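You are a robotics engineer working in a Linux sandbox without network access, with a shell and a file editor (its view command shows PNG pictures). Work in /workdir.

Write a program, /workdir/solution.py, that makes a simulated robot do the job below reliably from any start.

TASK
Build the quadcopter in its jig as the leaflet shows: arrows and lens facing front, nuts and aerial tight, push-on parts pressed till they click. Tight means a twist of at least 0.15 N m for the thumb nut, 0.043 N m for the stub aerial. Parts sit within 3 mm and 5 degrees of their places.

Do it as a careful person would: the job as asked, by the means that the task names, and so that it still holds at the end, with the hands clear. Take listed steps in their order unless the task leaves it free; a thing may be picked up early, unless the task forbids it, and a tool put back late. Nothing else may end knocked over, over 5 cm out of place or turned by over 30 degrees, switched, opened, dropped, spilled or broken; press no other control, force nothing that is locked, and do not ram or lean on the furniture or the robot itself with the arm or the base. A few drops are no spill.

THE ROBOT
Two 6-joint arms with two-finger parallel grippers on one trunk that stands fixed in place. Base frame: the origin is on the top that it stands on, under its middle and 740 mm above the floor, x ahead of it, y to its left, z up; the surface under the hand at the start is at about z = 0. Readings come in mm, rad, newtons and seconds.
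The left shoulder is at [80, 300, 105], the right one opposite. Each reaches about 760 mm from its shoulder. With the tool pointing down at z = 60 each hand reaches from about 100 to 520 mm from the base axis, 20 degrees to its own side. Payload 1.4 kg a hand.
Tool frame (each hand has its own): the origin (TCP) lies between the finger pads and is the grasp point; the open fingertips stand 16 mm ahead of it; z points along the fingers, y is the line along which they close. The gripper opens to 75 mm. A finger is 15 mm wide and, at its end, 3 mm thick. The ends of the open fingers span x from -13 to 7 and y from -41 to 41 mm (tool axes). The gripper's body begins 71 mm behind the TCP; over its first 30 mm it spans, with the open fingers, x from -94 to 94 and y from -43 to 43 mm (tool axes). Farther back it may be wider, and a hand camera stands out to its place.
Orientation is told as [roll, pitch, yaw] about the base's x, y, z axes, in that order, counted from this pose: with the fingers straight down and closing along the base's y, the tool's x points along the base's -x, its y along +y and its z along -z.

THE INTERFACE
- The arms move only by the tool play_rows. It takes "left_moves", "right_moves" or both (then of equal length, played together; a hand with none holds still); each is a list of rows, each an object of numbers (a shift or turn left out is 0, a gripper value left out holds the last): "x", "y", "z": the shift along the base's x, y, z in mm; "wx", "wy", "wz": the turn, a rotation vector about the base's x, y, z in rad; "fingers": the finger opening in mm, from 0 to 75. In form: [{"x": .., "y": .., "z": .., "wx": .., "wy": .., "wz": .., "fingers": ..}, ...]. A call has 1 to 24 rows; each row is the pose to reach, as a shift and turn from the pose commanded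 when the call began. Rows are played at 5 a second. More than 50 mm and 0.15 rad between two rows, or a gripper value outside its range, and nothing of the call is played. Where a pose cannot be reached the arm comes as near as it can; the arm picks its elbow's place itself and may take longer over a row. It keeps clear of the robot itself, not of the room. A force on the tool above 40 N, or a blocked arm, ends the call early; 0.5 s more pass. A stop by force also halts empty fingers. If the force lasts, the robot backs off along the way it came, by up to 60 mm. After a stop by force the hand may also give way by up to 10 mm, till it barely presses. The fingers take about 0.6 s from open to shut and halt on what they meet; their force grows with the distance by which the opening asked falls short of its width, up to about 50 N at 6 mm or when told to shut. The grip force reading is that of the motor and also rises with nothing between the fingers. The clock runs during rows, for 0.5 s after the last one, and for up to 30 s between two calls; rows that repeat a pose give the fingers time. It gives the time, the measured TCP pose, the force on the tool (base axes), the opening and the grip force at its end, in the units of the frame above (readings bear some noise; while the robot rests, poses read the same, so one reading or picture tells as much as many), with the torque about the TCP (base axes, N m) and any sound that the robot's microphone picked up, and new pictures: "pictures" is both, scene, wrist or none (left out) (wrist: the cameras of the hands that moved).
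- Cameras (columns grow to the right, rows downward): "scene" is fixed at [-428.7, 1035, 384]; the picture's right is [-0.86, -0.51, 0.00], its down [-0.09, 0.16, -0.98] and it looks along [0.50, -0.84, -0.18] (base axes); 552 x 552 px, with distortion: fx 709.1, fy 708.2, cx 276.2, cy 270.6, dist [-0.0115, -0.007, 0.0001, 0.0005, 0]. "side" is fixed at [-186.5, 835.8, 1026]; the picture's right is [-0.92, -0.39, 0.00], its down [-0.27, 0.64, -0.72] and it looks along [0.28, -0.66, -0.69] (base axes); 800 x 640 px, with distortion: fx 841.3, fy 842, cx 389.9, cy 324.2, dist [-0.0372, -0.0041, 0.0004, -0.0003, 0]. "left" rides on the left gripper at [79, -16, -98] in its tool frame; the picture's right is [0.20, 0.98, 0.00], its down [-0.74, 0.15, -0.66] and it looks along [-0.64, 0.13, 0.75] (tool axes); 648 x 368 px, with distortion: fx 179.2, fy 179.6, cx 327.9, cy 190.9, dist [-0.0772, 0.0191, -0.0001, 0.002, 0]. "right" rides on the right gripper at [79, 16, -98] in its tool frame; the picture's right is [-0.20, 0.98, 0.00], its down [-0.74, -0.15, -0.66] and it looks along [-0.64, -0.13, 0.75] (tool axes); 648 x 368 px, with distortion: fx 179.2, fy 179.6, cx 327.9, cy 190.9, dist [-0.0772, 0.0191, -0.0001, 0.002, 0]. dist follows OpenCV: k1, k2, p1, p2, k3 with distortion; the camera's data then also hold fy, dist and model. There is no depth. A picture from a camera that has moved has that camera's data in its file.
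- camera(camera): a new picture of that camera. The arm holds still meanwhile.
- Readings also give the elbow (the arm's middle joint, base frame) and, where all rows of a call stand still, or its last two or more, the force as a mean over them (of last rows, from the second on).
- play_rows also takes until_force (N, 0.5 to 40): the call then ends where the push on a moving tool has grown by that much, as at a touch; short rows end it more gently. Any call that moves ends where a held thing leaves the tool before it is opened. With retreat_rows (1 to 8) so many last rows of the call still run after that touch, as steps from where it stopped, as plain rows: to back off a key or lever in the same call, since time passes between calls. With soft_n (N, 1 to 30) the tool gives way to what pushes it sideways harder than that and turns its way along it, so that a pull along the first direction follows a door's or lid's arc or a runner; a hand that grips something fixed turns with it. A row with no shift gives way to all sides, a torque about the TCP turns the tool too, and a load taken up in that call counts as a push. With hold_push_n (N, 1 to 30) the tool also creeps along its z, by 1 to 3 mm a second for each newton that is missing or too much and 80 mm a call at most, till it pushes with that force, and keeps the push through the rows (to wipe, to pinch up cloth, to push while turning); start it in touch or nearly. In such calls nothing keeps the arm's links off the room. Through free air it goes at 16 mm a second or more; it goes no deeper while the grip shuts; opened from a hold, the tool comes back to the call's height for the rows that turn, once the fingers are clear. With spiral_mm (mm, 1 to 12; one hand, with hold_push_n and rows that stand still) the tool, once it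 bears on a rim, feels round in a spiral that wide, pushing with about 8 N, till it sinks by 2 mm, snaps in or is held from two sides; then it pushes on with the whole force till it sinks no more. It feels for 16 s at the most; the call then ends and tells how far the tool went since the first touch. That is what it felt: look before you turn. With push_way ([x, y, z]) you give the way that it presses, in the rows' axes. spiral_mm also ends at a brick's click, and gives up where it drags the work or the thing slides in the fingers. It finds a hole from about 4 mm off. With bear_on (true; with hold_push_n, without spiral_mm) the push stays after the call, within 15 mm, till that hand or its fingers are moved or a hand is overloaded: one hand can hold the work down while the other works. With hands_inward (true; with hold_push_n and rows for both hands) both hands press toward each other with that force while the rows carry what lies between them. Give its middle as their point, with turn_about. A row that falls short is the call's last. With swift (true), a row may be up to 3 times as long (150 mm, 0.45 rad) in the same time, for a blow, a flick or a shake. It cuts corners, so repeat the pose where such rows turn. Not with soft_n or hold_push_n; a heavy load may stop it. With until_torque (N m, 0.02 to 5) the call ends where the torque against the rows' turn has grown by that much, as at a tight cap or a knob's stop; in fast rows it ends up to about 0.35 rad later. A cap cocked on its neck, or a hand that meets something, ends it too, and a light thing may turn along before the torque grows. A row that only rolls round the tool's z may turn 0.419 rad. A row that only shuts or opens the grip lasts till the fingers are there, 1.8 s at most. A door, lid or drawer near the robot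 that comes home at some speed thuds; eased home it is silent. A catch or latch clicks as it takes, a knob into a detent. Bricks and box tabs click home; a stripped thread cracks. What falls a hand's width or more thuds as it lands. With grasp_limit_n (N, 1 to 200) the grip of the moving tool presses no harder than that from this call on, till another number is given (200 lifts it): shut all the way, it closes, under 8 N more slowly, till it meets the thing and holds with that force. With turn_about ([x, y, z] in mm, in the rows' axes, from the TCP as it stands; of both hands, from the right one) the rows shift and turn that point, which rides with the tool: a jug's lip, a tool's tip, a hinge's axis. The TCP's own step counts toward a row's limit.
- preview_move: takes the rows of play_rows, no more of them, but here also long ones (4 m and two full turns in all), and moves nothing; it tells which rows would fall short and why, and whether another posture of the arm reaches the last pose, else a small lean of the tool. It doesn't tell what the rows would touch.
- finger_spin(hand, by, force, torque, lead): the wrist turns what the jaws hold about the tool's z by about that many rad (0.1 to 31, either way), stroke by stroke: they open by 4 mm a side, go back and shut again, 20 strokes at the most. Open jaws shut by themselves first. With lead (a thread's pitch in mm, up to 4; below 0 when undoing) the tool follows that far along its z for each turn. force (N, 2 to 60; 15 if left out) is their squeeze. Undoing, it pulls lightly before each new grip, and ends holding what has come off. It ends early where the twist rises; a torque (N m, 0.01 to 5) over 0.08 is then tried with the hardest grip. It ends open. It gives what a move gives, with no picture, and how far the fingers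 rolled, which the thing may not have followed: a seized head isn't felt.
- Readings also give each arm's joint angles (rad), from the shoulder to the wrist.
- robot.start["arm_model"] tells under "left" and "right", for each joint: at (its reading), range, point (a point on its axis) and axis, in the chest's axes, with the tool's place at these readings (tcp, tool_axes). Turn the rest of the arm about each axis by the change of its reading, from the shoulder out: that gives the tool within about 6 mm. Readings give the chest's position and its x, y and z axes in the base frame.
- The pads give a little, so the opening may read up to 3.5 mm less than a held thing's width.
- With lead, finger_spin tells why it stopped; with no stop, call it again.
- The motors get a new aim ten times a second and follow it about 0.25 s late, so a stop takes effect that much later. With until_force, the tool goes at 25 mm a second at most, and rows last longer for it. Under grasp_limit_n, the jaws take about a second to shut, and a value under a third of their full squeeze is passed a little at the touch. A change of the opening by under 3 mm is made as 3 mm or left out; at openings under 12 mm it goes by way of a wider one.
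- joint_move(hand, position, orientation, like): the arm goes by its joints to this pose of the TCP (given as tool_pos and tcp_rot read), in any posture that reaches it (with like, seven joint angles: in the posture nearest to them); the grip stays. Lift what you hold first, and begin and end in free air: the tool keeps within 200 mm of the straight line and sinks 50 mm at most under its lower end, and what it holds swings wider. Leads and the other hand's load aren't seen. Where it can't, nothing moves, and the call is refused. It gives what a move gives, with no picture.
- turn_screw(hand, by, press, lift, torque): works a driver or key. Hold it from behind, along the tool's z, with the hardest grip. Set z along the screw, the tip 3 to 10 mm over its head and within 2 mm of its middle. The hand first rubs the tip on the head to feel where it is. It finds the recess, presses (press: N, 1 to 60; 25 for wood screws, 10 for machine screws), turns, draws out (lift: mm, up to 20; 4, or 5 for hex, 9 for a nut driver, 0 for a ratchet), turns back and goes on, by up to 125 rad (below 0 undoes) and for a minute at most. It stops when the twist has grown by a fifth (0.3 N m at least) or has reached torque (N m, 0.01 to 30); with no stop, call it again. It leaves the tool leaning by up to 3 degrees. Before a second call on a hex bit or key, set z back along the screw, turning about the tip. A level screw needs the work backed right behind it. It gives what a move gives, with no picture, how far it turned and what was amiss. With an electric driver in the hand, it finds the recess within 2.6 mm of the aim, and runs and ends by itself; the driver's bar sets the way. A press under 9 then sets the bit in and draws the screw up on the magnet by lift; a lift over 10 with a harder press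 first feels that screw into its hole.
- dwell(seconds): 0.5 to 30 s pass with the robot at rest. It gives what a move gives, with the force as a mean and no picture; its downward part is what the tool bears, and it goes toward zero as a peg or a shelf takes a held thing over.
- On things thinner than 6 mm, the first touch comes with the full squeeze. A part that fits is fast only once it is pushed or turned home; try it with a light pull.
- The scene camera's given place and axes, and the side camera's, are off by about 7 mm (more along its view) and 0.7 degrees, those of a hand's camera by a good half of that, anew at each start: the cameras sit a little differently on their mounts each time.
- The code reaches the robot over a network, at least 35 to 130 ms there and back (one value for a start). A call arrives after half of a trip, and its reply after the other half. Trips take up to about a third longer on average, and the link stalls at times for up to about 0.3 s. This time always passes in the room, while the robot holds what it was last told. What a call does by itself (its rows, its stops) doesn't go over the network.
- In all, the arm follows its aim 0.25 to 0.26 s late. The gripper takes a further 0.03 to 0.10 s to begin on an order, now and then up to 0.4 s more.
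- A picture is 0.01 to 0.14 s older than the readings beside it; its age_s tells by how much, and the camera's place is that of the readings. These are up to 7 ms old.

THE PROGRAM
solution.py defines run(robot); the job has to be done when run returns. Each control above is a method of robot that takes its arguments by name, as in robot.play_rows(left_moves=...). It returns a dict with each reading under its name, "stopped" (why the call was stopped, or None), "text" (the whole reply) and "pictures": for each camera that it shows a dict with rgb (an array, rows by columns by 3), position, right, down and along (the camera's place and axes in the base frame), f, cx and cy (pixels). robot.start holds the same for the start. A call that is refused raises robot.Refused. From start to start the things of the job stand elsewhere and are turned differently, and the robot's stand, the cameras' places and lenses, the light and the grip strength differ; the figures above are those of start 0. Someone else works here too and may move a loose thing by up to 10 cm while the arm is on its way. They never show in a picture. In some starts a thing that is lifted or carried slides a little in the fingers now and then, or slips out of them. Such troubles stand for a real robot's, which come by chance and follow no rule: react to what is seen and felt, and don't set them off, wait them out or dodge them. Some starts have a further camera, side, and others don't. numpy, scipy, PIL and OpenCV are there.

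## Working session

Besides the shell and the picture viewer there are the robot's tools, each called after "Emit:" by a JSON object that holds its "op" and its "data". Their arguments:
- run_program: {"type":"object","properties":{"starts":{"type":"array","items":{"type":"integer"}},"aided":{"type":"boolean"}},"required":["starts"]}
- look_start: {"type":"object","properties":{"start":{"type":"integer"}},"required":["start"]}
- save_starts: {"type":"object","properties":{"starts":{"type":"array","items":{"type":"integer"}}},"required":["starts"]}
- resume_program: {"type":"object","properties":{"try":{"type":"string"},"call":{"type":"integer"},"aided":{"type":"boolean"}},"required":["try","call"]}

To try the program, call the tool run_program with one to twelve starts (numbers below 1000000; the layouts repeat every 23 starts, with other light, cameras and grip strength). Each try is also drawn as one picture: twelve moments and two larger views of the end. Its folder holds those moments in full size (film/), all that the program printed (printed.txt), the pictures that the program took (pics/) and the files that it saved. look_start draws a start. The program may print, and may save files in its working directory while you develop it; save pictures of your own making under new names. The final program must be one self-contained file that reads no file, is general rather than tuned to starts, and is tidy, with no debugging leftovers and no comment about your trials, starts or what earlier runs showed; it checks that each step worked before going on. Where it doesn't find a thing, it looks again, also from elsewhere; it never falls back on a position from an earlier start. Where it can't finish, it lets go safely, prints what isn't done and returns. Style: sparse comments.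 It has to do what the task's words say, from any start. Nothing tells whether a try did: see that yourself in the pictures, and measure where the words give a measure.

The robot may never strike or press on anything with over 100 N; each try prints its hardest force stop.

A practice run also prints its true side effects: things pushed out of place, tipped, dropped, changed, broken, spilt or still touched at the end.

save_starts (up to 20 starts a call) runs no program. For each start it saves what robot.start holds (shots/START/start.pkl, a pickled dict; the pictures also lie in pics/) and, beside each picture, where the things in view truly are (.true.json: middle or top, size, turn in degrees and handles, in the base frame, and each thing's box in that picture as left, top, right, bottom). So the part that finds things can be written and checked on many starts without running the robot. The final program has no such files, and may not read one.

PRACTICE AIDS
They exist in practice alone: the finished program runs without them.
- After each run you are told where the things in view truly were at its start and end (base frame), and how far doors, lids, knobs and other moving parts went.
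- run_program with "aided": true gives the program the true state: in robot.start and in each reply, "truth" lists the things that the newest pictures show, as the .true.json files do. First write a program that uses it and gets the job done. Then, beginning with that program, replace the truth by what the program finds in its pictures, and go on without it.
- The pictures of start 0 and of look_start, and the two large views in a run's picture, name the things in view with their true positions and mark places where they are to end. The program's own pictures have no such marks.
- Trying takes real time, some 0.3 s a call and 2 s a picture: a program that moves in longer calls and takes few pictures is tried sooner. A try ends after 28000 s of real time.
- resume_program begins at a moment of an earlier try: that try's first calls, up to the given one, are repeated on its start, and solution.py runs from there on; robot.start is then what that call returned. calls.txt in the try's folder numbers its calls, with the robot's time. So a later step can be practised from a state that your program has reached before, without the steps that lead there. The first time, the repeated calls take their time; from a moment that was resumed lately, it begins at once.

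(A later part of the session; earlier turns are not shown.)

```bash
cd /workdir && wc -l src/*.py dev/*.py && cat src/l_fit.py
```

```text
    87 src/a_geom.py
   359 src/b_vision.py
   148 src/c_models.py
   167 src/d_kin.py
    86 src/e_room.py
   163 src/f_find.py
   169 src/g_hand.py
   383 src/h_cell.py
   195 src/i_plan.py
    22 src/j_goals.py
   135 src/k_handle.py
   241 src/l_fit.py
   125 src/m_job.py
    14 src/z_run.py
    18 dev/ba.py
    33 dev/ba2.py
    31 dev/ba3.py
    39 dev/ba4.py
    86 dev/base.py
   105 dev/common.py
   101 dev/common_034.py
     5 dev/dump.py
    42 dev/e1.py
    33 dev/e10.py
    15 dev/e11.py
    25 dev/e12.py
    14 dev/e13.py
    14 dev/e14.py
    20 dev/e15.py
    59 dev/e16.py
    42 dev/e2.py
    16 dev/e3.py
    27 dev/e4.py
    18 dev/e5.py
     9 dev/e6.py
    19 dev/e7.py
    13 dev/e8.py
     7 dev/e9.py
    50 dev/fing.py
    21 dev/full.py
    33 dev/jigdef.py
    12 dev/k1.py
    20 dev/kin0.py
    12 dev/lf.py
    29 dev/lib.py
    15 dev/m.py
   110 dev/mock.py
    16 dev/n.py
    42 dev/partdef.py
     7 dev/pl.py
    13 dev/plot.py
    54 dev/refit.py
    36 dev/t.py
    22 dev/t2.py
    97 dev/tools.py
  3674 total


# ---------------------------------------------------------------- fitting parts

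Thread = collections.namedtuple('Thread', 'length pitch twist')
THREADS = {NUT: Thread(5.0, 0.8, 0.22), AERIAL: Thread(2.1, 0.7, 0.08)}
PROPS = (TEAL_PROP, ORANGE_PROP)
PUSHED = (CONTROLLER, DOME, NOSE, PUCK, *PROPS)
PLAY_IN_JIG = spread_of((0.7, 0.7, 0.05), (0.05, 0.05, 1.2))
PLAY_ON_STUDS = spread_of((1.8, 1.8, 0.1), (0.1, 0.1, 2))
TRIALS = [(0, 0), (0, 0), (0, 0), (1.5, 0), (-1.5, 0), (0, 1.5), (0, -1.5)]
STIRS = [(4, 2.5), (6, 3)]


class Fitter(Handler):
    """Brings held parts to their seats.

    fast lists the parts that can no longer shift on the base plate; host is the one of them that is to carry the next.
    """

    def __init__(self, cell):
        super().__init__(cell)
        self.fast, self.host, self.frame = [], None, PLATE

    def aim_at(self, host, but=None):
        own = inv(self.cell.jig.T)
        solids = [s.moved(own @ part.T) for part in self.fast if part not in (host, but) for s in part.model.solids]
        self.host, self.frame = host, Model(PLATE.solids + solids, 1.5)

    def jig_scene(self, but=None):
        jig = self.cell.jig
        rest = [part for part in self.cell.standing(but)[1:] if part not in self.fast]
        return ([Body(self.host.model, self.host.T, PLAY_ON_STUDS)] if self.host else []) + [
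            Body(self.frame, jig.T, PLAY_IN_JIG), Body(STAND, jig.T), *backdrop(rest, jig.T[:3, 3], 200)]

    def sight(self, hand):
        """The correction to the hand's own reckoning, from a look at the jig, and how far its load has slid."""
        view, scene = self.cell.look(hand), self.jig_scene()
        view.spread, expected = spread_of(1.5, 0.3), scene[0].T
        view.riders += [(hand.load.model, hand.grip)] if hand.load else []
        fit([view], scene, (4, 2.5, 1.5))
        note('jig', view, scene[0], gap_between(view.T, hand.camera()), gap_between(scene[0].T, expected))
        view.spread, view.riders = None, view.riders[:1]
        bias = expected @ inv(scene[0].T) @ view.T @ inv(hand.camera())
        return bias, self.check_grip(hand, view, scene) if hand.load else 0

    def height(self, hand, goal, bias):
        return self.held_at(hand, bias)[2, 3] - goal[2, 3]

    def stir(self, hand, aim, bias, reach, press):
        """Slides the held part round on what it has come to rest on, bearing down lightly, so that it drops in."""
        centre = self.tool_for(hand, shifted(aim, (self.height(hand, aim, bias) - press) * UP), bias)
        way = [reach * share * rz(k * PI / 4 + reach)[0] for k, share in enumerate(np.linspace(0.4, 1, 20))]
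        hand.play(hand.readings(np.array([shifted(centre, shift) for shift in way])))
        note(' stirred', gap_between(self.held_at(hand, bias), aim), hand)

    def lower(self, hand, aim, bias, low, high):
        """Lowers the held part towards low, and tells whether it has got under high."""
        for stirring in (None, *STIRS):
            if stirring:
                self.stir(hand, aim, bias, *stirring)
            hand.line(self.tool_for(hand, shifted(aim, low * UP), bias), 2)
            note('lowered', gap_between(self.held_at(hand, bias), aim), hand, said(hand))
            if self.height(hand, aim, bias) < high:
                return True
        return False

    def entries(self, hand, goal, fussy):
        """Sets the held part onto what guides it, time after time; yields whenever it seems to have gone on."""
        kind = hand.load.kind
        entry, rest = ENTRY[kind], THREADS[kind].length if kind in THREADS else 1.2 * (kind in PUSHED)
        stages = [(entry - 5.5, entry - 2.5)] * (entry - rest > 6) + [(rest - 3, min(rest + 2.2, (rest + entry) / 2 - 0.2))]
        self.cell.travel(hand, hand.readings(self.tool_for(hand, shifted(goal, (entry + 9) * UP))))
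        bias, slid = self.sight(hand)
        for trial in TRIALS:
            if slid > 2.5 and fussy:
                raise Fault(f'the {kind.name} has slid in the fingers')
            aim = shifted(goal, np.r_[trial, 0])
            above = shifted(aim, (entry + 2.5) * UP)
            hand.line(self.tool_for(hand, above, bias))
            hand.settle(self.tool_for(hand, above, bias), 1.2, 1)
            bias, slid = self.sight(hand)
            hand.settle(self.tool_for(hand, above, bias), 0.5, 4)
            note('lined up', gap_between(self.held_at(hand, bias), goal))
            if all(self.lower(hand, aim, bias, *stage) for stage in stages):
                yield bias
            hand.line(shifted(hand.tool(), (entry + 2.5 - self.height(hand, goal, bias)) * UP), 4)

    def push(self, hand, forces):
        """Pushes straight down, ever harder, till it clicks or the fingers slide."""
        start, sunk = hand.tool(), 0
        for force in forces:
            if self.clicked(hand) or sunk > 3.5 + 0.15 * force:
                break
            sunk = start[2, 3] - hand.bear_down(shifted(start, -sunk * UP), force)
            note(' push', force, 'sunk %.1f' % sunk, gap_between(hand.tool(), start), hand, said(hand))
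        hand.bear_down(shifted(start, -min(sunk, 1.5) * UP), 0.5)
        return self.clicked(hand)

    def clicked(self, hand):
        return any('snap' in sound or 'click' in sound for sound in hand.sounds)

    def press_from_above(self, hand, part):
        """Presses with the fingertips on a part that stands in its place."""
        hand.sounds = []
        gap = 7 * (part.kind in PROPS)
        top = part.model.corners[:, 2].max() - 0.3 * gap
        tools = np.array([pose((top + 6 * abs(np.sin(tilt))) * UP, rz(turn) @ ry(tilt) @ DOWN) @ pose(-FINGER_END * UP)
                          for tilt in np.arange(-3, 4) * 0.15 for turn in np.arange(24) * PI / 12])
        cost = Planner(self.cell, part, part.T).costs(hand, part.T[None], tools, gap, 60, 14)[:, 0]
        tool = part.T @ tools[(cost + np.nan_to_num(abs(hand.readings(part.T @ tools) - hand.q)).max(1)).argmin()]
        self.cell.travel(hand, hand.readings(shifted(tool, 14 * UP)))
        hand.fingers(gap)
        tool = inv(self.sight(hand)[0]) @ tool
        hand.line(shifted(tool, 4 * UP))
        hand.settle(shifted(tool, 4 * UP))
        hand.line(shifted(tool, -2 * UP), 2)
        done = self.push(hand, (9, 16, 21, 25, 29, 33))
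        hand.rise(HOVER)
        return done

    def screw(self, hand, kind, seat, seated, length):
        """Runs a part down so much of its thread, stroke by stroke, till the twist has risen twice at the same spot.

        seat and seated are the poses of the part and the tool at the thread's end, as the hand reckons them.
        """
        cell, thread, width, centre = self.cell, THREADS[kind], HOLDS[kind][0].width, seat[:3, 3]
        wide = width + 13

        def postures(angles, heights):
            return hand.readings(np.array([pose(centre + z * UP, rz(-a)) @ pose(-centre) @ seated
                                           for a, z in np.broadcast(angles, heights)]))

        def arc(a, b, step):
            shares = np.linspace(0, 1, int(abs(b - a) / step) + 2)[1:-1]
            return a + (b - a) * np.r_[shares, (shares[-1:] + 3) / 4, 1]

        angles = np.arange(-4.2, 4.21, 0.1)
        q = postures(angles, 0)
        free = hand.slack(q) > 0.035
        free[free] = cell.heights.room(hand.side, hand.frames(q[free]), wide, -1) > -0.2
        first, last = angles[~free & (angles < -0.25)].max(initial=-4.2) + 0.1, angles[~free & (angles > 0.25)].min(initial=4.2) - 0.1
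        home, whole = 2 * PI / thread.pitch * np.array([length, thread.length])
        angle, turned, rises, tight = 0, 0, 0, False
        while not tight and turned < 2 * whole and hand.gap > width - 6:
            near = rises or turned + last - angle > home - 2
            way = arc(angle, last, 0.09 if near else 0.24)
            heights = np.maximum(length - (turned + way - angle) * thread.pitch / 2 / PI, 0) - 2 * (turned < 5)
            rose = hand.play(postures(way, heights), swift=not near, until_torque=thread.twist * (1 if near else 1.5))
            reached = wrap(heading(seated) - heading(hand.tool()) - (angle + last) / 2) + (angle + last) / 2
            rises = (rises + 1 if reached - angle < 0.6 else 1) if rose else 0
            note(' stroke', 'turned %.2f' % (turned + reached - angle), hand, hand.reply[hand.side + '_torque'], said(hand)[:70])
            if rose and reached < last - 0.1:
                way = arc(reached, min(reached + 0.3, last), 0.06)
                hand.play(postures(way, heights[0]))
                reached = way[-1]
                note(' stroke', 'on', hand, hand.reply[hand.side + '_torque'], said(hand)[:70])
            turned += reached - angle
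            tight = rises > (1 if turned >= 0.9 * home else 5)
            if not tight:
                angle = max(first, reached - 1.3) if rose else first
                back = postures(np.r_[[reached] * 2, arc(reached, angle, 0.24), [angle] * 4], max(heights[-1], 0))
                hand.play(back, {0: wide, len(back) - 3: 0}, swift=True)
        hand.fingers(wide)
        hand.rise(HOVER)
        return tight

    def screw_again(self, hand, part):
        """Takes hold of a threaded part that stands on its stud, and turns it on."""
        hold, plan = HOLDS[part.kind][0], Planner(self.cell, part, part.T)
        grasp = grasps(part.kind, 0, hold)
        cost = plan.onward(hand, hold, grasp, 0)
        g, k = np.unravel_index(cost.argmin(), cost.shape)
        self.cell.travel(hand, hand.readings(shifted(plan.places[k] @ grasp[g], HOVER * UP)))
        hand.fingers(opening(hold, True))
        seat = inv(self.sight(hand)[0]) @ plan.places[k]
        self.descend(hand, seat @ grasp[g])
        hand.fingers(0)
        return self.screw(hand, part.kind, seat, seat @ grasp[g], 0)

    def fit_part(self, leg, fussy):
        """Fits the held part, and tells whether it has been felt or heard to go home."""
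        hand, goal, part = leg.hand, leg.target, leg.hand.load
        hand.sounds = []
        for bias in self.entries(hand, goal, fussy):
            if part.kind in THREADS:
                seated = self.tool_for(hand, goal, bias)
                self.leave(hand, goal, 0, 'fitted')
                return self.screw(hand, part.kind, inv(bias) @ goal, seated, THREADS[part.kind].length)
            home = part.kind not in PUSHED or self.push(hand, (8, 13, 17, 20, 23))
            if home or self.height(hand, goal, bias) < 2.4:
                self.let_go(hand, opening(leg.hold, False), goal, 0, 'fitted')
                return home
        raise Fault(f'the {part.kind.name} does not go into its place')

    def drive_home(self, hand, part):
        """Tries once more to get a part that stands in its place clicked in or tight."""
        try:
            return (self.screw_again if part.kind in THREADS else self.press_from_above)(hand, part)
        except Fault as fault:
            print(f'Trying again: {fault}.')
            hand.failed.append(hand.q)
            self.back_off(hand)
            return False

    def seen_in_place(self, view, part):
        seen, scene = Part(part.kind, part.T), self.jig_scene(part)
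        seen.spread, view.spread = spread_of((1.5, 1.5, 1.5), (1, 1, 2)), spread_of(1.5, 0.3)
        fit([view], [*scene, seen], (4, 2.5, 1.5))
        judge(view, seen, scene)
        note('fitted', view, seen, gap_between(seen.T, scene[0].T @ inv(self.host.T if self.host else self.cell.jig.T) @ part.T))
        return seen.shown > 0.15 and seen.extent > 40 and seen.support + max(seen.match, 0) > 0.3

    def stays_in_place(self, hand, part):
        """Looks whether a part sits where it was left. It counts as lost only once it has been found elsewhere."""
        cell, views = self.cell, []
        for slant in (None, 0.2, 0.65):
            view = cell.look(hand) if slant is None else cell.look_at(hand, part.middle(), 190, slant)
            if view and self.seen_in_place(view, part):
                return True
            views += filter(None, [view])
        cell.find_again([part], views)
        if cell.missing(part.kind):
            cell.parts.append(part)
            cell.remap()
        return part in cell.parts

    def measure(self, parts, hand):
        """Finds how the fitted parts truly sit on the base plate."""
        cell = self.cell
        views = [cell.look_at(hand, cell.jig.T[:3, 3] + DECK * UP, 190, slant) for slant in (0.1, 0.65)]
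        views, scene = [view for view in views if view], [Body(self.frame, cell.jig.T, PLAY_IN_JIG), Body(STAND, cell.jig.T)]
        seen = [Body(part.model, part.T, PLAY_ON_STUDS) for part in parts]
        for view in views:
            view.spread = spread_of(1.5, 0.3)
        fit(views, scene + seen, (5, 3, 2, 1.5))
        for part, body in zip(parts, seen):
            T = cell.jig.T @ inv(scene[0].T) @ body.T
            note('measured', part.kind.name, body, gap_between(T, part.T @ (inv(ARM_LEAD) if part.kind is ARM else np.eye(4))))
            part.T = T
        cell.remap()
```

```bash
cd /workdir && cat dev/e16.py && cat src/g_hand.py
```

```text
def get(job,step):
    goal=job.goal(step); job.aim_at(None)
    for _ in range(5):
        part,leg=job.choose(step); print('==',step.kind.name,leg.hand.side,leg.last,round(leg.cost,1))
        try:
            job.take(part,leg)
            if leg.last: return leg
            job.put_down(leg,goal)
        except Fault as f: print('fault',f); job.recover(leg,goal)
def tilt_in(job,hand,aim,bias,kind,half,th=14*DEG):
    entry=ENTRY[kind]
    def at(s,t,inset,z):
        c=np.r_[np.multiply(s,half),0]; w=np.r_[s,0]
        return job.tool_for(hand,aim@pose(c-inset*w+z*UP,rot(t*unit(np.cross(UP,w))))@pose(-c),bias)
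    def merit(s):
        q=hand.readings(np.array([at(s,th,2,entry+3),at(s,th,0,entry-2)]))
        return -9 if not np.isfinite(q).all() else min(hand.slack(q).min(),0.2)+min(job.cell.heights.room(hand.side,hand.frames(q[1]),hand.gap,-1),0)
    s=max(CORNERS,key=merit); print(' corner',s,round(merit(s),2))
    hand.line(at(s,th,2,entry+3)); hand.settle(at(s,th,2,entry+3),0.8,2)
    for a in ((th,2,entry-2.2),(th,-3,entry-2.2),(0,-3,entry-3.5)):
        hand.line(at(s,*a),2); note(' tilt',gap_between(hand.tool(),at(s,*a)),hand)
def trials(job,leg,methods,rng):
    hand,goal=leg.hand,leg.target; kind=hand.load.kind; entry=ENTRY[kind]; hand.sounds=[]
    CURRENT[:]=kind.name,goal[:3,3]
    rest=1.2*(kind in PUSHED); low,high=(entry-5.5,entry-2.5) if kind is NUT else (rest-3,min(rest+2.2,(rest+entry)/2-0.2))
    job.cell.travel(hand,hand.readings(job.tool_for(hand,shifted(goal,(entry+9)*UP)))); bias,slid=job.sight(hand)
    for i,m in enumerate(methods):
        off=1.3*rz(rng.uniform(0,7))[0]*(m!='plain'); aim=shifted(goal,off); above=shifted(aim,(entry+2.5)*UP)
        hand.line(job.tool_for(hand,above,bias)); hand.settle(job.tool_for(hand,above,bias),1.2,1)
        if i%3==0: bias,slid=job.sight(hand)
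        if m=='tilt': tilt_in(job,hand,aim,bias,kind,(9.9,10.95))
        else: hand.settle(job.tool_for(hand,above,bias),0.5,3)
        hand.line(job.tool_for(hand,shifted(aim,low*UP),bias),2); g0=gap_between(job.held_at(hand,bias),goal); note('lowered',g0,hand); res='direct' if g0[2]<high else 'no'
        if res=='no' and m not in ('tilt','plain'):
            if m=='spiral':
                hand.play(np.array([hand.aim]*3),hold_push_n=8,spiral_mm=4,push_way=[0,0,-1]); note(' spiral',gap_between(job.held_at(hand,bias),goal),hand,said(hand),hand.reply['time_s'])
                hand.aim=hand.q; hand.ease(hand.aim); note(' rest',gap_between(job.held_at(hand,bias),goal),hand)
            else:
                job.stir(hand,aim,bias,*m); hand.line(job.tool_for(hand,shifted(aim,low*UP),bias),2)
            note('lowered',gap_between(job.held_at(hand,bias),goal),hand); res='yes' if job.height(hand,goal,bias)<high else 'no'
        print('RES',kind.name,str(m).replace(' ',''),res,off.round(1),'t',hand.reply['time_s'])
        if job.clicked(hand): print('CLICKED'); break
        if i==len(methods)-1 and m=='spiral': break
        hand.line(shifted(hand.tool(),(entry+2.5-job.height(hand,goal,bias))*UP),4)
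    job.let_go(hand,opening(leg.hold,False),goal,0,'fitted')
def run(robot):
    quiet(); robot=Counted(robot); robot.cap=900; c=Cell(robot); job=Job(c)
    try:
        c.take_stock(); print('missing',[k.name for k in KINDS if c.missing(k)]); checkpoint(job)
        rng=np.random.default_rng(int(abs(c.jig.T[0,3])*100))
        A=[(4,2),(6,2),(7,4),'tilt']
        for step,methods in ((STEPS[12],['plain']+A+['plain']+A+['tilt',(5,1),'spiral','spiral','spiral']),(STEPS[5],['plain']+[(4,2),(6,2),(7,4),(5,1)]*2+['spiral'])):
            try: trials(job,get(job,step),methods,rng)
            except Fault:
                traceback.print_exc(file=sys.stdout)
                for h in c.hands:
                    if h.load: job.let_go(h,45,job.goal(step),0,'fitted')
    except BaseException: traceback.print_exc(file=sys.stdout)
    print('END t %.0f cpu %.0f rss %d'%(robot.t,time.process_time(),rss()))


# ---------------------------------------------------------------- one arm

BAND = np.array([0.15, 0.27, 0.2, 0.17, 0.17, 0.15]) * DEG
STIFFNESS = np.array([80., 80, 80, 10, 10, 10])
ROW_KEYS = ('x', 'y', 'z', 'wx', 'wy', 'wz')


class Fault(Exception):
    """A step went wrong, and may be tried again."""


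class Moved(Fault):
    """A part no longer lies where it was seen."""


class GiveUp(Exception):
    """The job cannot be finished."""


class Hand:
    """An arm with its gripper and camera.

    q is what the joints read and aim what they were last told; friction keeps the two up to BAND apart.
    load is the part in the fingers and grip its pose in the camera's frame. failed lists postures that went wrong.
    """

    def __init__(self, robot, side, calibration):
        self.robot, self.side, self.cal = robot, side, calibration
        self.q = self.load = self.hold = self.grip = self.held_gap = None
        self.sounds = []
        self.lag, self.finger_fits, self.table_colours, self.failed = 0.0, [], [], []
        self.read(robot.start)
        self.aim = self.q

    def read(self, reply):
        turn = Rotation.from_euler('xyz', reply[self.side + '_tcp_rot']).as_matrix() @ DOWN
        q = joints(self.side, pose(reply[self.side + '_tool_pos'], turn))
        if self.q is not None:
            self.lag = np.clip(self.lag + (q[0] - self.q[0]) / (0.08 * DEG), -1, 1)
        self.q, self.reply = q, reply
        self.sounds += [str(reply['heard'])] if reply.get('heard') else []
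        self.gap, self.force = reply[self.side + '_finger_gap'], np.array(reply[self.side + '_force'])

    def frames(self, q=None):
        return self.cal.frames(self.side, self.q if q is None else q, self.lag)

    def tool(self, q=None):
        return self.frames(q)[..., -1, :, :] @ FLANGE

    def camera(self):
        return self.tool() @ self.cal.mount(self.side)

    def readings(self, T):
        return self.cal.readings(self.side, T, self.lag)

    def slack(self, q):
        """Both the readings and the true angles have to stay within the joints' ranges."""
        return np.minimum(slack(q), slack(q + self.cal.errors[self.side][OFFSET]) - 0.02)

    def within_range(self, q):
        offset = self.cal.errors[self.side][OFFSET]
        return np.clip(q, JOINT_LOW + np.maximum(0.02 - offset, 0) + 0.03, JOINT_HIGH - np.maximum(0.02 + offset, 0) - 0.03)

    def play(self, aims, fingers=None, look=False, **how):
        """Plays joint aims as rows and tells why they were stopped, if they were. fingers maps rows to openings."""
        if not np.isfinite(aims).all():
            raise Fault(f'the {self.side} arm cannot reach there')
        jump = gap_between(forward(self.side, aims[0]), forward(self.side, self.aim))
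        if max(norm(jump[:3]) / 49, norm(jump[3:]) / 0.145) > (3 if how.get('swift') else 1):
            self.ease(aims[0], 0)
        for k in range(0, len(aims), 24):
            start = forward(self.side, self.aim)
            steps = np.array([gap_between(T, start) for T in forward(self.side, aims[k:k + 24])])
            for before, step in zip(steps[:, 3:], steps[1:, 3:]):
                step -= 2 * PI * unit(step) * (norm(step - before) > PI)
            rows = [dict(zip(ROW_KEYS, step.tolist())) for step in steps]
            for row, gap in (fingers or {}).items():
                if k <= row < k + 24:
                    rows[row - k]['fingers'] = float(gap)
            try:
                self.read(self.robot.play_rows(**{self.side + '_moves': rows}, pictures='wrist' if look else 'none', **how))
            except self.robot.Refused as refusal:
                raise Fault(f'a move was refused: {refusal}') from None
            stopped = self.reply['stopped'] or 'short' in self.reply['text'] and 'fell short'
            self.aim = self.q if stopped else aims[k:k + 24][-1]
            if self.load and self.gap < self.held_gap - 6:
                raise Fault(f'the {self.load.kind.name} has slipped out')
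            if stopped:
                return stopped
        return None

    def sweep(self, q, stride=40):
        """Goes straight through joint space, easing in and out."""
        lead = np.where(abs(q - self.q) > 0.3 * DEG, np.sign(q - self.q) * BAND, self.aim - self.q)
        T = forward(self.side, np.linspace(self.aim, q + lead, 21))
        moves, turns = norm(np.diff(T[:, :3, 3], axis=0)), norm(norm(np.diff(T[:, :3, :3], axis=0))) / np.sqrt(2)
        steps = np.r_[0.4, np.ones(int(20 * max(moves.max() / stride, turns.max() / 0.125))), 0.6, 0.25, 0.06]
        aims = self.aim + (steps.cumsum() / steps.sum())[:, None] * (q + lead - self.aim)
        stopped = self.play(aims)
        if not stopped and abs(self.q - q).max() > 1.5 * DEG:
            stopped = self.play(np.array([self.aim] * 4))
        miss = gap_between(forward(self.side, q), forward(self.side, self.q))
        if stopped or norm(miss[:3]) > 12 or norm(miss[3:]) > 5 * DEG:
            note('held up', said(self), self.q, q, self)
            self.ease(self.q, 0)
            raise Fault(f'the {self.side} arm was held up on its way')
        self.aim = self.aim + 0.4 * (self.q - q)

    def line(self, T, stride=10, **how):
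        """Goes in a straight line to a true pose."""
        here = self.tool()
        step = gap_between(T, here)
        n = int(max(norm(step[:3]) / stride, norm(step[3:]) / 0.1)) + 1
        q = self.readings(np.array([nudged(here, step * k / n) for k in range(n + 1)]))
        if self.slack(q[1:]).min() < min(self.slack(q[0]), 0):
            raise Fault(f'the {self.side} arm cannot reach there')
        way, lead = q[-1] - q[0], self.aim - self.q
        lead = np.where(abs(way) > 0.07 * DEG, np.sign(way) * np.maximum(np.sign(way) * lead, 0.8 * BAND), lead)
        return self.play(q[1:] + np.clip(lead, -3 * BAND, 3 * BAND), **how)

    def settle(self, T, within=0.7, tries=3):
        """Takes out what friction has left between the tool and a pose."""
        for _ in range(tries):
            miss = gap_between(T, self.tool())
            if norm(miss[:3] * [1, 1, 0.7]) < within and norm(miss[3:]) < within * DEG:
                break
            self.line(T)

    def rise(self, height):
        """Goes straight up, as far as the arm reaches."""
        ups = np.array([shifted(self.tool(), h * UP) for h in np.linspace(height, 1, 9)])
        within = self.slack(self.readings(ups)) > 0.002
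        if within.any():
            self.line(ups[within.argmax()])

    def bear_down(self, T, force):
        """Pushes straight down on what holds the tool up at T, and tells how high the tool then truly is."""
        q = self.readings(T)
        frames = links(self.side, q)
        torques = force * np.cross(joint_axes(frames), forward(self.side, q)[:3, 3] - frames[:, :3, 3])[:, 2] / 1000
        flex = torques * self.cal.errors[self.side][FLEX]
        self.ease(q - flex - torques / STIFFNESS)
        return self.tool(self.q + flex)[2, 3]

    def ease(self, aim, rest=2):
        """Shifts the aim gently, and waits there for so many rows."""
        step = gap_between(forward(self.side, aim), forward(self.side, self.aim))
        n = int(max(norm(step[:3]) / 8, norm(step[3:]) / 0.05)) + 1
        return self.play(np.vstack([np.linspace(self.aim, aim, n + 1)[1:]] + [aim] * rest))

    def fingers(self, gap):
        self.play(np.array([self.aim] * 3), {0: gap})

    def picture(self):
        self.play(self.aim[None], look=True)
        view = View(self.reply['pictures'][self.side], self.camera())
        view.side, view.q, view.lag, view.gap = self.side, self.q, self.lag, self.gap
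        return view

    def find_mount(self, view):
        """Places the camera on the gripper by where it sees the open fingers."""
        seen, fingers = copy.copy(view), Body(gripper_model(round(self.gap)), np.eye(4))
        seen.T, seen.spread, seen.riders = MOUNT[self.side], spread_of(2.6, 0.4), []
        fit([seen], [fingers], (7, 4, 2.5))
        if fingers.support > 0.55:
            self.finger_fits.append(gap_between(seen.T, MOUNT[self.side]))
            self.cal.set_mount(self.side, np.median(self.finger_fits, 0), seen.doubt)
```

```bash
cd /workdir && cat src/h_cell.py
```

```text
# ---------------------------------------------------------------- the workplace

GAZES = np.array([rz(a) @ ry(-p) @ rx(s) @ DOWN for a in np.arange(24) * PI / 12
                  for p in (-0.35, -0.15, 0, 0.15, 0.3, 0.45, 0.65) for s in (-0.4, -0.2, 0, 0.2, 0.4)])
PARKED = np.array([0, -0.25, 1.8, 1.35, PI / 2, 0])
RAISED = np.array([0, 0.1, 1.2, 1.35, PI / 2, 0])
RETREATS = [(20, 0, 0), (45, 0, 0), (30, 25, 0), (55, 45, 0), (100, 0, 0), (90, 70, 0), (160, 40, 0)] + [
    (up, back, turn * PI / 4) for up, back in ((25, 30), (8, 35), (50, 70)) for turn in (4, 2, -2, 1, -1, 3, -3, 0)]
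LIFTS = np.array([(0, -lift, bend, 0, 0, 0) for lift, bend in ((0.06, 0), (0.15, 0.05), (0.3, 0.15), (0.1, -0.15))])
SIGHT = unit(np.array([0, -0.42, 1]))
FLOOR_GRID = grid((-60, -720), (860, 680), 4)


def best_run(gains, places):
    """The ends of the stretch with the largest sum, and that sum."""
    total = np.r_[0, gains.cumsum()]
    end = (total - np.minimum.accumulate(total)).argmax()
    start = total[:end + 1].argmin()
    edges = np.r_[places - 2, places[-1] + 2]
    return edges[start], edges[end], total[end] - total[start]


class Cell:
    """The two arms, what they have found, and their ways through it."""

    def __init__(self, robot):
        self.cal = Calibration()
        self.hands = [Hand(robot, side, self.cal) for side in SIDES]
        self.jig, self.parts, self.views, self.surveyed = None, [], [], False
        self.table, self.table_turn = np.array([[-20., -425.], [735., 340.]]), 0.0
        self.leaflet, self.measured = (455, -330, 330), False
        self.lay_ground()

    def other(self, hand):
        return self.hands[1 - self.hands.index(hand)]

    def off_table(self, points):
        """Distances beyond the table's front, right, back and left edges."""
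        local = points[..., :2] @ rz(self.table_turn)[:2, :2]
        return np.concatenate([self.table[0] - local, local - self.table[1]], -1)

    def lay_ground(self):
        """The heights of all that never moves. Walls stand at the back and right, other work lies on the left."""
        x, y = Heights.cells()
        cos, sin = np.float32([np.cos(self.table_turn), np.sin(self.table_turn)])
        u, v, ground = x * cos + y * sin, y * cos - x * sin, np.zeros(Heights.SHAPE, np.int16)
        (front, right), (back, left) = self.table
        self.top = (u > front) & (u < back) & (v > right) & (v < left)
        wall, (foot, low, high) = 15 * self.measured, self.leaflet
        blocks = [(v > left + 20, 70), (v > left + 110, 300 * self.measured), ((u > back + wall) | (v < right - wall), 900),
                  (np.hypot(np.maximum(x, 0), y) < 28, 900),
                  ((v > low - 4) & (v < high + 4), np.clip((u - foot) * 1.6 + 6, 0, 265))]
        blocks += [(np.hypot(x, y) < r, height) for r, height in ((40, 112), (51, 72), (57, 52))]
        for side in SIDES:
            a, b, _ = np.float32(apply(self.cal.foot(side), SHOULDER[side]))
            blocks += [(np.hypot(x - a, y - b) < 46, 170),
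                       ((abs(x - a + 7) < 43) & (abs(y - b) < 106), np.clip(72 - 0.6 * abs(y - b), 0, 60))]
        for where, height in blocks:
            np.maximum(ground, where * np.int16(10 * height), out=ground)
        self.ground = Heights(ground)
        self.remap()

    def heights_without(self, part, to_come=()):
        return Heights(self.ground.map, [apply(b.T, s.points) for b in [*self.standing(part), *to_come] for s in b.model.solids])

    def remap(self):
        """Until the parts are known, anything may stand on the table."""
        self.heights = self.heights_without(None) if self.surveyed else Heights(np.maximum(self.ground.map, 620))

    def room(self, hand, q, extra=10):
        frames = hand.frames(q)
        load = None if hand.load is None else apply(self.cal.mount(hand.side) @ hand.grip, hand.load.kind.skin)
        return np.minimum(self.heights.room(hand.side, frames, hand.gap, extra, load),
                          apart(frames, self.other(hand).frames()) + 5)

    def clear_way(self, hand, a, b, extra=10, least=6):
        return self.room(hand, np.linspace(a, b, int(abs(b - a).max() / 0.025) + 3), extra).min() > least

    def retreats(self, hand, q):
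        """Postures above or beside this one: with the tool kept as it is where that can be, or lifted from the shoulder."""
        T = hand.tool(q)
        inward = unit((SHOULDER[hand.side] - T[:3, 3]) * [1, 1, 0])
        found = hand.readings(np.array([shifted(T, up * UP + rz(turn) @ inward * back) for up, back, turn in RETREATS]))
        found = np.r_[found[np.isfinite(found).all(1)], q + LIFTS]
        return hand.within_range(found[np.argsort(hand.slack(found) < 0.02, kind='stable')])

    def ways_out(self, hand, q):
        """This posture, and roomy ones near it to which the way from it is clear."""
        extra = 1 if self.room(hand, q, 1) > -3 else -5
        least, ways = min(4, self.room(hand, q, extra) - 1), [q]
        for way in self.retreats(hand, q):
            if len(ways) < 7 and self.room(hand, way) > 6 and self.clear_way(hand, q, way, extra, least):
                ways.append(way)
        return ways

    def work_free(self, hand):
        """Moves a hand that has no clear way out to where it has more room."""
        found = self.retreats(hand, hand.q)
        ways = np.array([np.linspace(hand.q, way, 9)[1:] for way in found])
        hand.sweep(found[(np.minimum(self.room(hand, ways, -5), 5).sum(1) + np.minimum(self.room(hand, found), 10)).argmax()], 15)

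    def route(self, hand, q, start=None):
        if hand.slack(q) < -0.02:
            return None
        starts, ends = self.ways_out(hand, hand.q if start is None else start), self.ways_out(hand, q)
        for i, j in sorted(itertools.product(range(len(starts)), range(len(ends))), key=sum):
            if self.clear_way(hand, starts[i], ends[j]):
                return [starts[i]] * (i > 0) + [ends[j]] + [q] * (j > 0)
        for via in [PARKED, *(np.where(np.arange(6) % 5, raised, share * starts[0] + (1 - share) * q)
                              for raised in (PARKED, RAISED) for share in (0.5, 0, 1, 0.25, 0.75))]:
            i = next((i for i, way in enumerate(starts) if self.clear_way(hand, way, via)), None)
            j = next((j for j, way in enumerate(ends) if i is not None and self.clear_way(hand, via, way)), None)
            if j is not None:
                return [starts[i]] * (i > 0) + [via, ends[j]] + [q] * (j > 0)
        return None

    def hand_out(self):
        return max(self.hands, key=lambda hand: abs(hand.q - PARKED).max())

    def park(self, hand):
        if abs(hand.q - PARKED).max() > 0.15:
            self.travel(hand, PARKED, False)

    def travel(self, hand, q, make_way=True):
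        if make_way:
            self.park(self.other(hand))
        way = self.route(hand, q)
        if way is None and self.route(hand, PARKED) is None:
            self.work_free(hand)
            way = self.route(hand, q)
        if way is None:
            raise Fault(f'the {hand.side} arm has no free way')
        for step in way:
            hand.sweep(step)

    # ------------------------------------------------------------ looking

    def viewpoints(self, hand, target, distances):
        """Postures that look at a point, with how slanted the view is and the distance."""
        mount = self.cal.mount(hand.side)
        ray = mount[:3, :3] @ SIGHT
        T = np.array([pose(target - R @ (mount[:3, 3] + d * ray), R) for R in GAZES for d in distances])
        q, slant = hand.readings(T), np.arccos(-T[:, 2, :3] @ ray)
        good = np.flatnonzero((hand.slack(q) > 0.1) & (q[:, 2] < 2.5) & (slant < 1.0))
        good = good[self.room(hand, q[good], 16) > 18] if len(good) else good
        return q[good], slant[good], np.tile(distances, len(GAZES))[good]

    def look_from(self, hand, postures, cost):
        """A picture from the cheapest of the postures that the arm can get to."""
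        for k in np.argsort(cost)[:6]:
            if self.route(hand, postures[k]):
                with contextlib.suppress(Fault):
                    self.travel(hand, postures[k])
                    return self.look(hand)
        return None

    def look_at(self, hand, target, distance=250, slant=0.0):
        self.park(self.other(hand))
        q, slants, distances = self.viewpoints(hand, target, distance * np.array([0.85, 1, 1.15, 1.35]))
        return self.look_from(hand, q, 1.5 * (slants - slant) ** 2 + abs(distances - distance) / 150
                              + 0.1 * abs(q - hand.q).max(1, initial=0))

    def look(self, hand):
        view = hand.picture()
        self.place_view(view)
        self.tone(hand, view)
        return view

    def place_view(self, view):
        mount = self.cal.mount(view.side)
        view.T = self.cal.tool(view.side, view.q, view.lag) @ mount
        view.riders = [(gripper_model(round(view.gap)), inv(mount))]

    def on_table(self, spots):
        return (self.off_table(spots).max(-1) < 3) & (self.ground.above(spots * [1, 1, 0], 0) > -10)

    def tone(self, hand, view):
        """Evens out a picture's colours and marks where loose parts could show."""
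        pixels = grid((1.5, 1.5), view.size, 4)
        shape, spots = pixels.shape[:2], view.on_plane(pixels, 0)
        unhidden = view.trace(view.with_riders([]), view.rays(pixels))[0] < 0
        free = unhidden & self.on_table(spots)
        likely = free | unhidden & self.on_table(view.on_plane(pixels, 30))
        view.free = cv2.resize(np.uint8(likely.reshape(shape)), tuple(view.size), interpolation=cv2.INTER_NEAREST) > 0
        if self.jig:
            free &= abs(apply(inv(self.jig.T), spots)[:, :2]).max(1) > 99
        free = free.reshape(shape)
        small = reduced(view, shape)[free]
        if len(small) > 300:
            blueness = tones(small) @ [0, -1, 1]
            hand.table_colours.append(np.median(small[blueness > np.percentile(blueness, 85) - 0.1], 0))
        even_out(view, free, np.median(hand.table_colours or [TABLE], 0))

    def measure_table(self):
        """Finds the table's edges and the leaflet's foot from where the pictures show bare table."""
        spots = np.concatenate([FLOOR_GRID, 0 * FLOOR_GRID[..., :1]], -1)
        votes = 0
        for view in self.views:
            self.place_view(view)
            local = apply(inv(view.T), spots)
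            uv = view.pixels(local)
            tone = view.sample(uv, 'tones') - tones(TABLE)
            votes += ((norm(tone[..., 1:]) < 0.055) & (abs(tone[..., 0]) < 0.55) & view.inside(uv, 2)
                      & (local[..., 2] > 0.35 * norm(local)) & (norm(local) < 750))
        us, vs, best = FLOOR_GRID[0, :, 0], FLOOR_GRID[:, 0, 1], None
        for turn in np.arange(-6, 6.1, 0.5) * DEG:
            cells = np.float32((FLOOR_GRID @ rz(-turn)[:2, :2] - FLOOR_GRID[0, 0]) / 4)
            bare = cv2.remap(np.float32(votes >= 2), cells, None, cv2.INTER_LINEAR)
            right, left, across = best_run(bare[:, (us > 120) & (us < 480)].mean(1) - 0.3, vs)
            _, back, along = best_run(bare[(vs > right) & (vs < left)].mean(0) - 0.2, us)
            if best is None or across + along > best[0]:
                best = across + along, turn, bare, right, left, back
        _, self.table_turn, bare, right, left, back = best
        self.table, self.measured = np.array([[-20, right], [back, left]]), True
        u, v = self.jig.T[:2, 3] @ rz(self.table_turn)[:2, :2]
        foot = best_run(np.where(us > u + 104, 0.5 - bare[abs(vs - v) < 130].mean(0), -1), us)[0]
        strip = 0.35 - bare[:, (us > foot + 6) & (us < foot + 50)].mean(1)
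        self.leaflet = (foot, *best_run(np.where(abs(vs - v) < 300, strip, -1), vs)[:2])
        self.lay_ground()

    def survey(self, shift=0):
        """Pictures of the whole table."""
        spots = grid((130 + shift / 2, self.table[0, 1] + 110 + shift), self.table[1] - 60, 230)
        spots = np.c_[spots.reshape(-1, 2), np.zeros(spots[..., 0].size)] @ rz(-self.table_turn)
        spots = spots[(self.ground.above(spots, 0) > -60) & (norm(spots - self.jig.T[:3, 3]) > 70)]
        views = []
        for hand, sign in zip(self.hands, (1, -1)):
            own = spots[sign * spots[:, 1] > 0]
            for spot in own[np.argsort(np.arctan2(*(own - SHOULDER[hand.side])[:, 1::-1].T))]:
                views.append(self.look_at(hand, spot))
        return [view for view in views if view]

    def sight_jig(self, view):
        """Finds the jig in a view and learns the arm's errors from it."""
        seen = None
        if self.jig and any(s[0] == view.side for s in self.cal.sightings):
            seen = Body(self.jig.model, self.jig.T, spread_of(8, 3))
            fit([view], [seen], (6, 4, 3, 2), coarse=12)
        if seen is None or seen.support < 0.58:
            seen = find_jig(view)
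        if seen is None or seen.support < 0.5 or seen.extent < 450:
            return False
        if self.jig is None:
            self.jig = Body(JIG.model, resting(JIG, 0, seen.T[:2, 3], heading(seen.T)))
            self.jig.anchor = self.jig.T, spread_of((100, 100, 0.01), (0.01, 0.01, 30))
        self.cal.add(view, self.jig, seen.T, 4 * seen.doubt + spread_of(0.35, 0.1))
        self.cal.solve(3)
        return True

    def calibrate(self, hand):
        """Looks at the jig from postures that differ as much as can be."""
        self.park(self.other(hand))
        been, sighted = [], 0
        for _ in range(16):
            centre = self.jig.T[:3, 3] if self.jig else np.array([360., 0, 0])
            q, slant, _ = self.viewpoints(hand, centre + 15 * UP, np.array([205, 250, 310] if sighted > 1 else [260, 300]))
            novelty = np.min([norm((q - b) * [1.5, 2, 2, 1.5, 1.5, 0.7]) for b in been], 0) if been else 0
            view = self.look_from(hand, q, (0.8 if sighted > 1 else 3) * slant ** 2 - novelty)
            been.append(hand.q)
            if view is not None:
                hand.find_mount(view)
                self.place_view(view)
                self.views.append(view)
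                sighted += self.sight_jig(view)
            if sighted >= 7:
                return
        raise Fault(f'the {hand.side} camera has not found the jig')

    # ------------------------------------------------------------ finding the parts

    def standing(self, but=None):
        return [self.jig] + [part for part in self.parts if part.state != 'held' and part is not but]

    def missing(self, kind):
        return kind.count - sum(part.kind is kind for part in self.parts)

    def second_looks(self, part, views):
        """The part as the nearest views that take it in have it."""
        near = [(norm(part.middle() - view.T[:3, 3]), k) for k, view in enumerate(views)
                if view.inside(view.project(part.middle()), 12)]
        looks = []
        for distance, k in sorted(near):
            if distance < 430 and (len(looks) < 4 or sum(seen.looks_right() for _, seen in looks) < 3):
                seen = refit(views[k], part, self.standing(part), 6, 4)
                looks += [(views[k], seen)] * int(seen.shown > 0.75)
        return looks

    def find_parts(self, views, any_rest=False):
        """Adds the parts that are missing, as far as the views show them."""
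        keys = list(dict.fromkeys(kind.key for kind in KINDS if self.missing(kind)))
        patches = [{key: blots(view, key, view.free) for key in keys} for view in views]
        for key in keys:
            kinds = [kind for kind in KINDS if kind.key == key]
            seeds = [(norm(view.on_plane(middle, 10)[0] - view.T[:3, 3]), view, middle, area)
                     for view, found in zip(views, patches) for middle, area in found[key]]
            tried = []
            for distance, view, middle, area in sorted(seeds, key=lambda seed: seed[0]):
                at = view.on_plane(middle, 10)[0]
                patch = view.rays(middle + grid((-2, -2), (3, 3), 2))
                if distance > 480 or not any(map(self.missing, kinds)):
                    break
                if sum(norm(at - t) < 15 for t in tried) > 3 or (view.trace(self.standing(), patch)[0] >= 0).any():
                    continue
                part = explain(view, middle, area, kinds, self.standing(), any_rest)
                tried += [at] * (part is not None)
                if part and self.missing(part.kind) and part.looks_right() and self.on_table(part.middle()):
                    looks = [(v, seen) for v, seen in self.second_looks(part, views) if v is not view]
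                    if sum(seen.looks_right() for _, seen in looks) >= min(0.3 * len(looks), 2):
                        self.parts.append(part)
                        self.learn_from(part, [(view, part)] + looks)

    def learn_from(self, part, looks):
        """Uses the lines of sight to a loose part to learn the arms' errors away from the jig."""
        part.mark = Body(part.model, part.T)
        part.mark.anchor = part.T, spread_of((50, 50, 0.2), (0.1, 0.1, 40))
        for view, seen in looks:
            if seen.looks_right():
                ray = unit(seen.T[:3, 3] - view.T[:3, 3])
                doubt = spread_of(0.9, 20)
                doubt[:3, :3] += 12 ** 2 * np.outer(ray, ray)
                self.cal.add(view, part.mark, seen.T, doubt)

    def take_stock(self):
        """Learns the arms' errors, the table and the parts."""
        for hand in self.hands:
            self.park(hand)
        for hand in self.hands:
            self.calibrate(hand)
            self.park(hand)
            self.views.append(self.look(hand))
        for shift in (0, 115, -50):
            self.measure_table()
            self.views += self.survey(shift)
            self.measure_table()
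            for view in self.views:
                self.tone(self.hands[SIDES.index(view.side)], view)
            self.find_parts(self.views, any_rest=shift < 0)
            self.cal.solve(3)
            for part in self.parts:
                part.T = resting(part.kind, part.rest, part.mark.T[:2, 3] + (part.middle() - part.T[:3, 3])[:2],
                                 heading(part.T @ inv(part.kind.rests[part.rest])))
            if not any(map(self.missing, KINDS)):
                break
        self.jig.anchor = self.jig.T, spread_of(0.01, 0.01)
        dump_views(self.views)  # DEV
        self.surveyed, self.views = True, []
        self.remap()

    def review(self, view, around, within=200):
        """Checks the loose parts near a point against a view, and looks for those that have gone."""
        gone = []
        for part in self.parts:
            if part.state == 'loose' and norm(part.middle() - around) < within and norm(part.middle() - view.T[:3, 3]) < 330:
                seen = refit(view, part, self.standing(part), 4, 5)
                if seen.looks_right():
                    part.T = seen.T if norm(part.middle() - around) < 20 else part.T
                elif seen.shown > 0.8 and seen.is_gone():
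                    note('gone', view, seen, part.kind.name)
                    gone.append(part)
        if gone:
            self.find_again(gone, [view])
        return not gone

    def find_again(self, gone, views):
        self.parts = [part for part in self.parts if part not in gone]
        self.find_parts(views, any_rest=True)
        self.search([part.kind for part in gone], [part.middle() for part in gone], views)

    def search(self, kinds, near=(), views=()):
        """Looks for missing parts, first near some points and then all over the table."""
        self.surveyed, views = False, list(views)
        self.remap()
        for point, (distance, slant), hand in itertools.product(near, ((280, 0), (230, 0.55)), self.hands):
            if any(map(self.missing, kinds)) and not hand.load:
                views += filter(None, [self.look_at(hand, point, distance, slant)])
                self.find_parts(views, any_rest=True)
        for shift in (0, 115):
            if any(map(self.missing, kinds)):
                self.find_parts(self.survey(shift), any_rest=True)
        self.surveyed = True
        self.remap()
```

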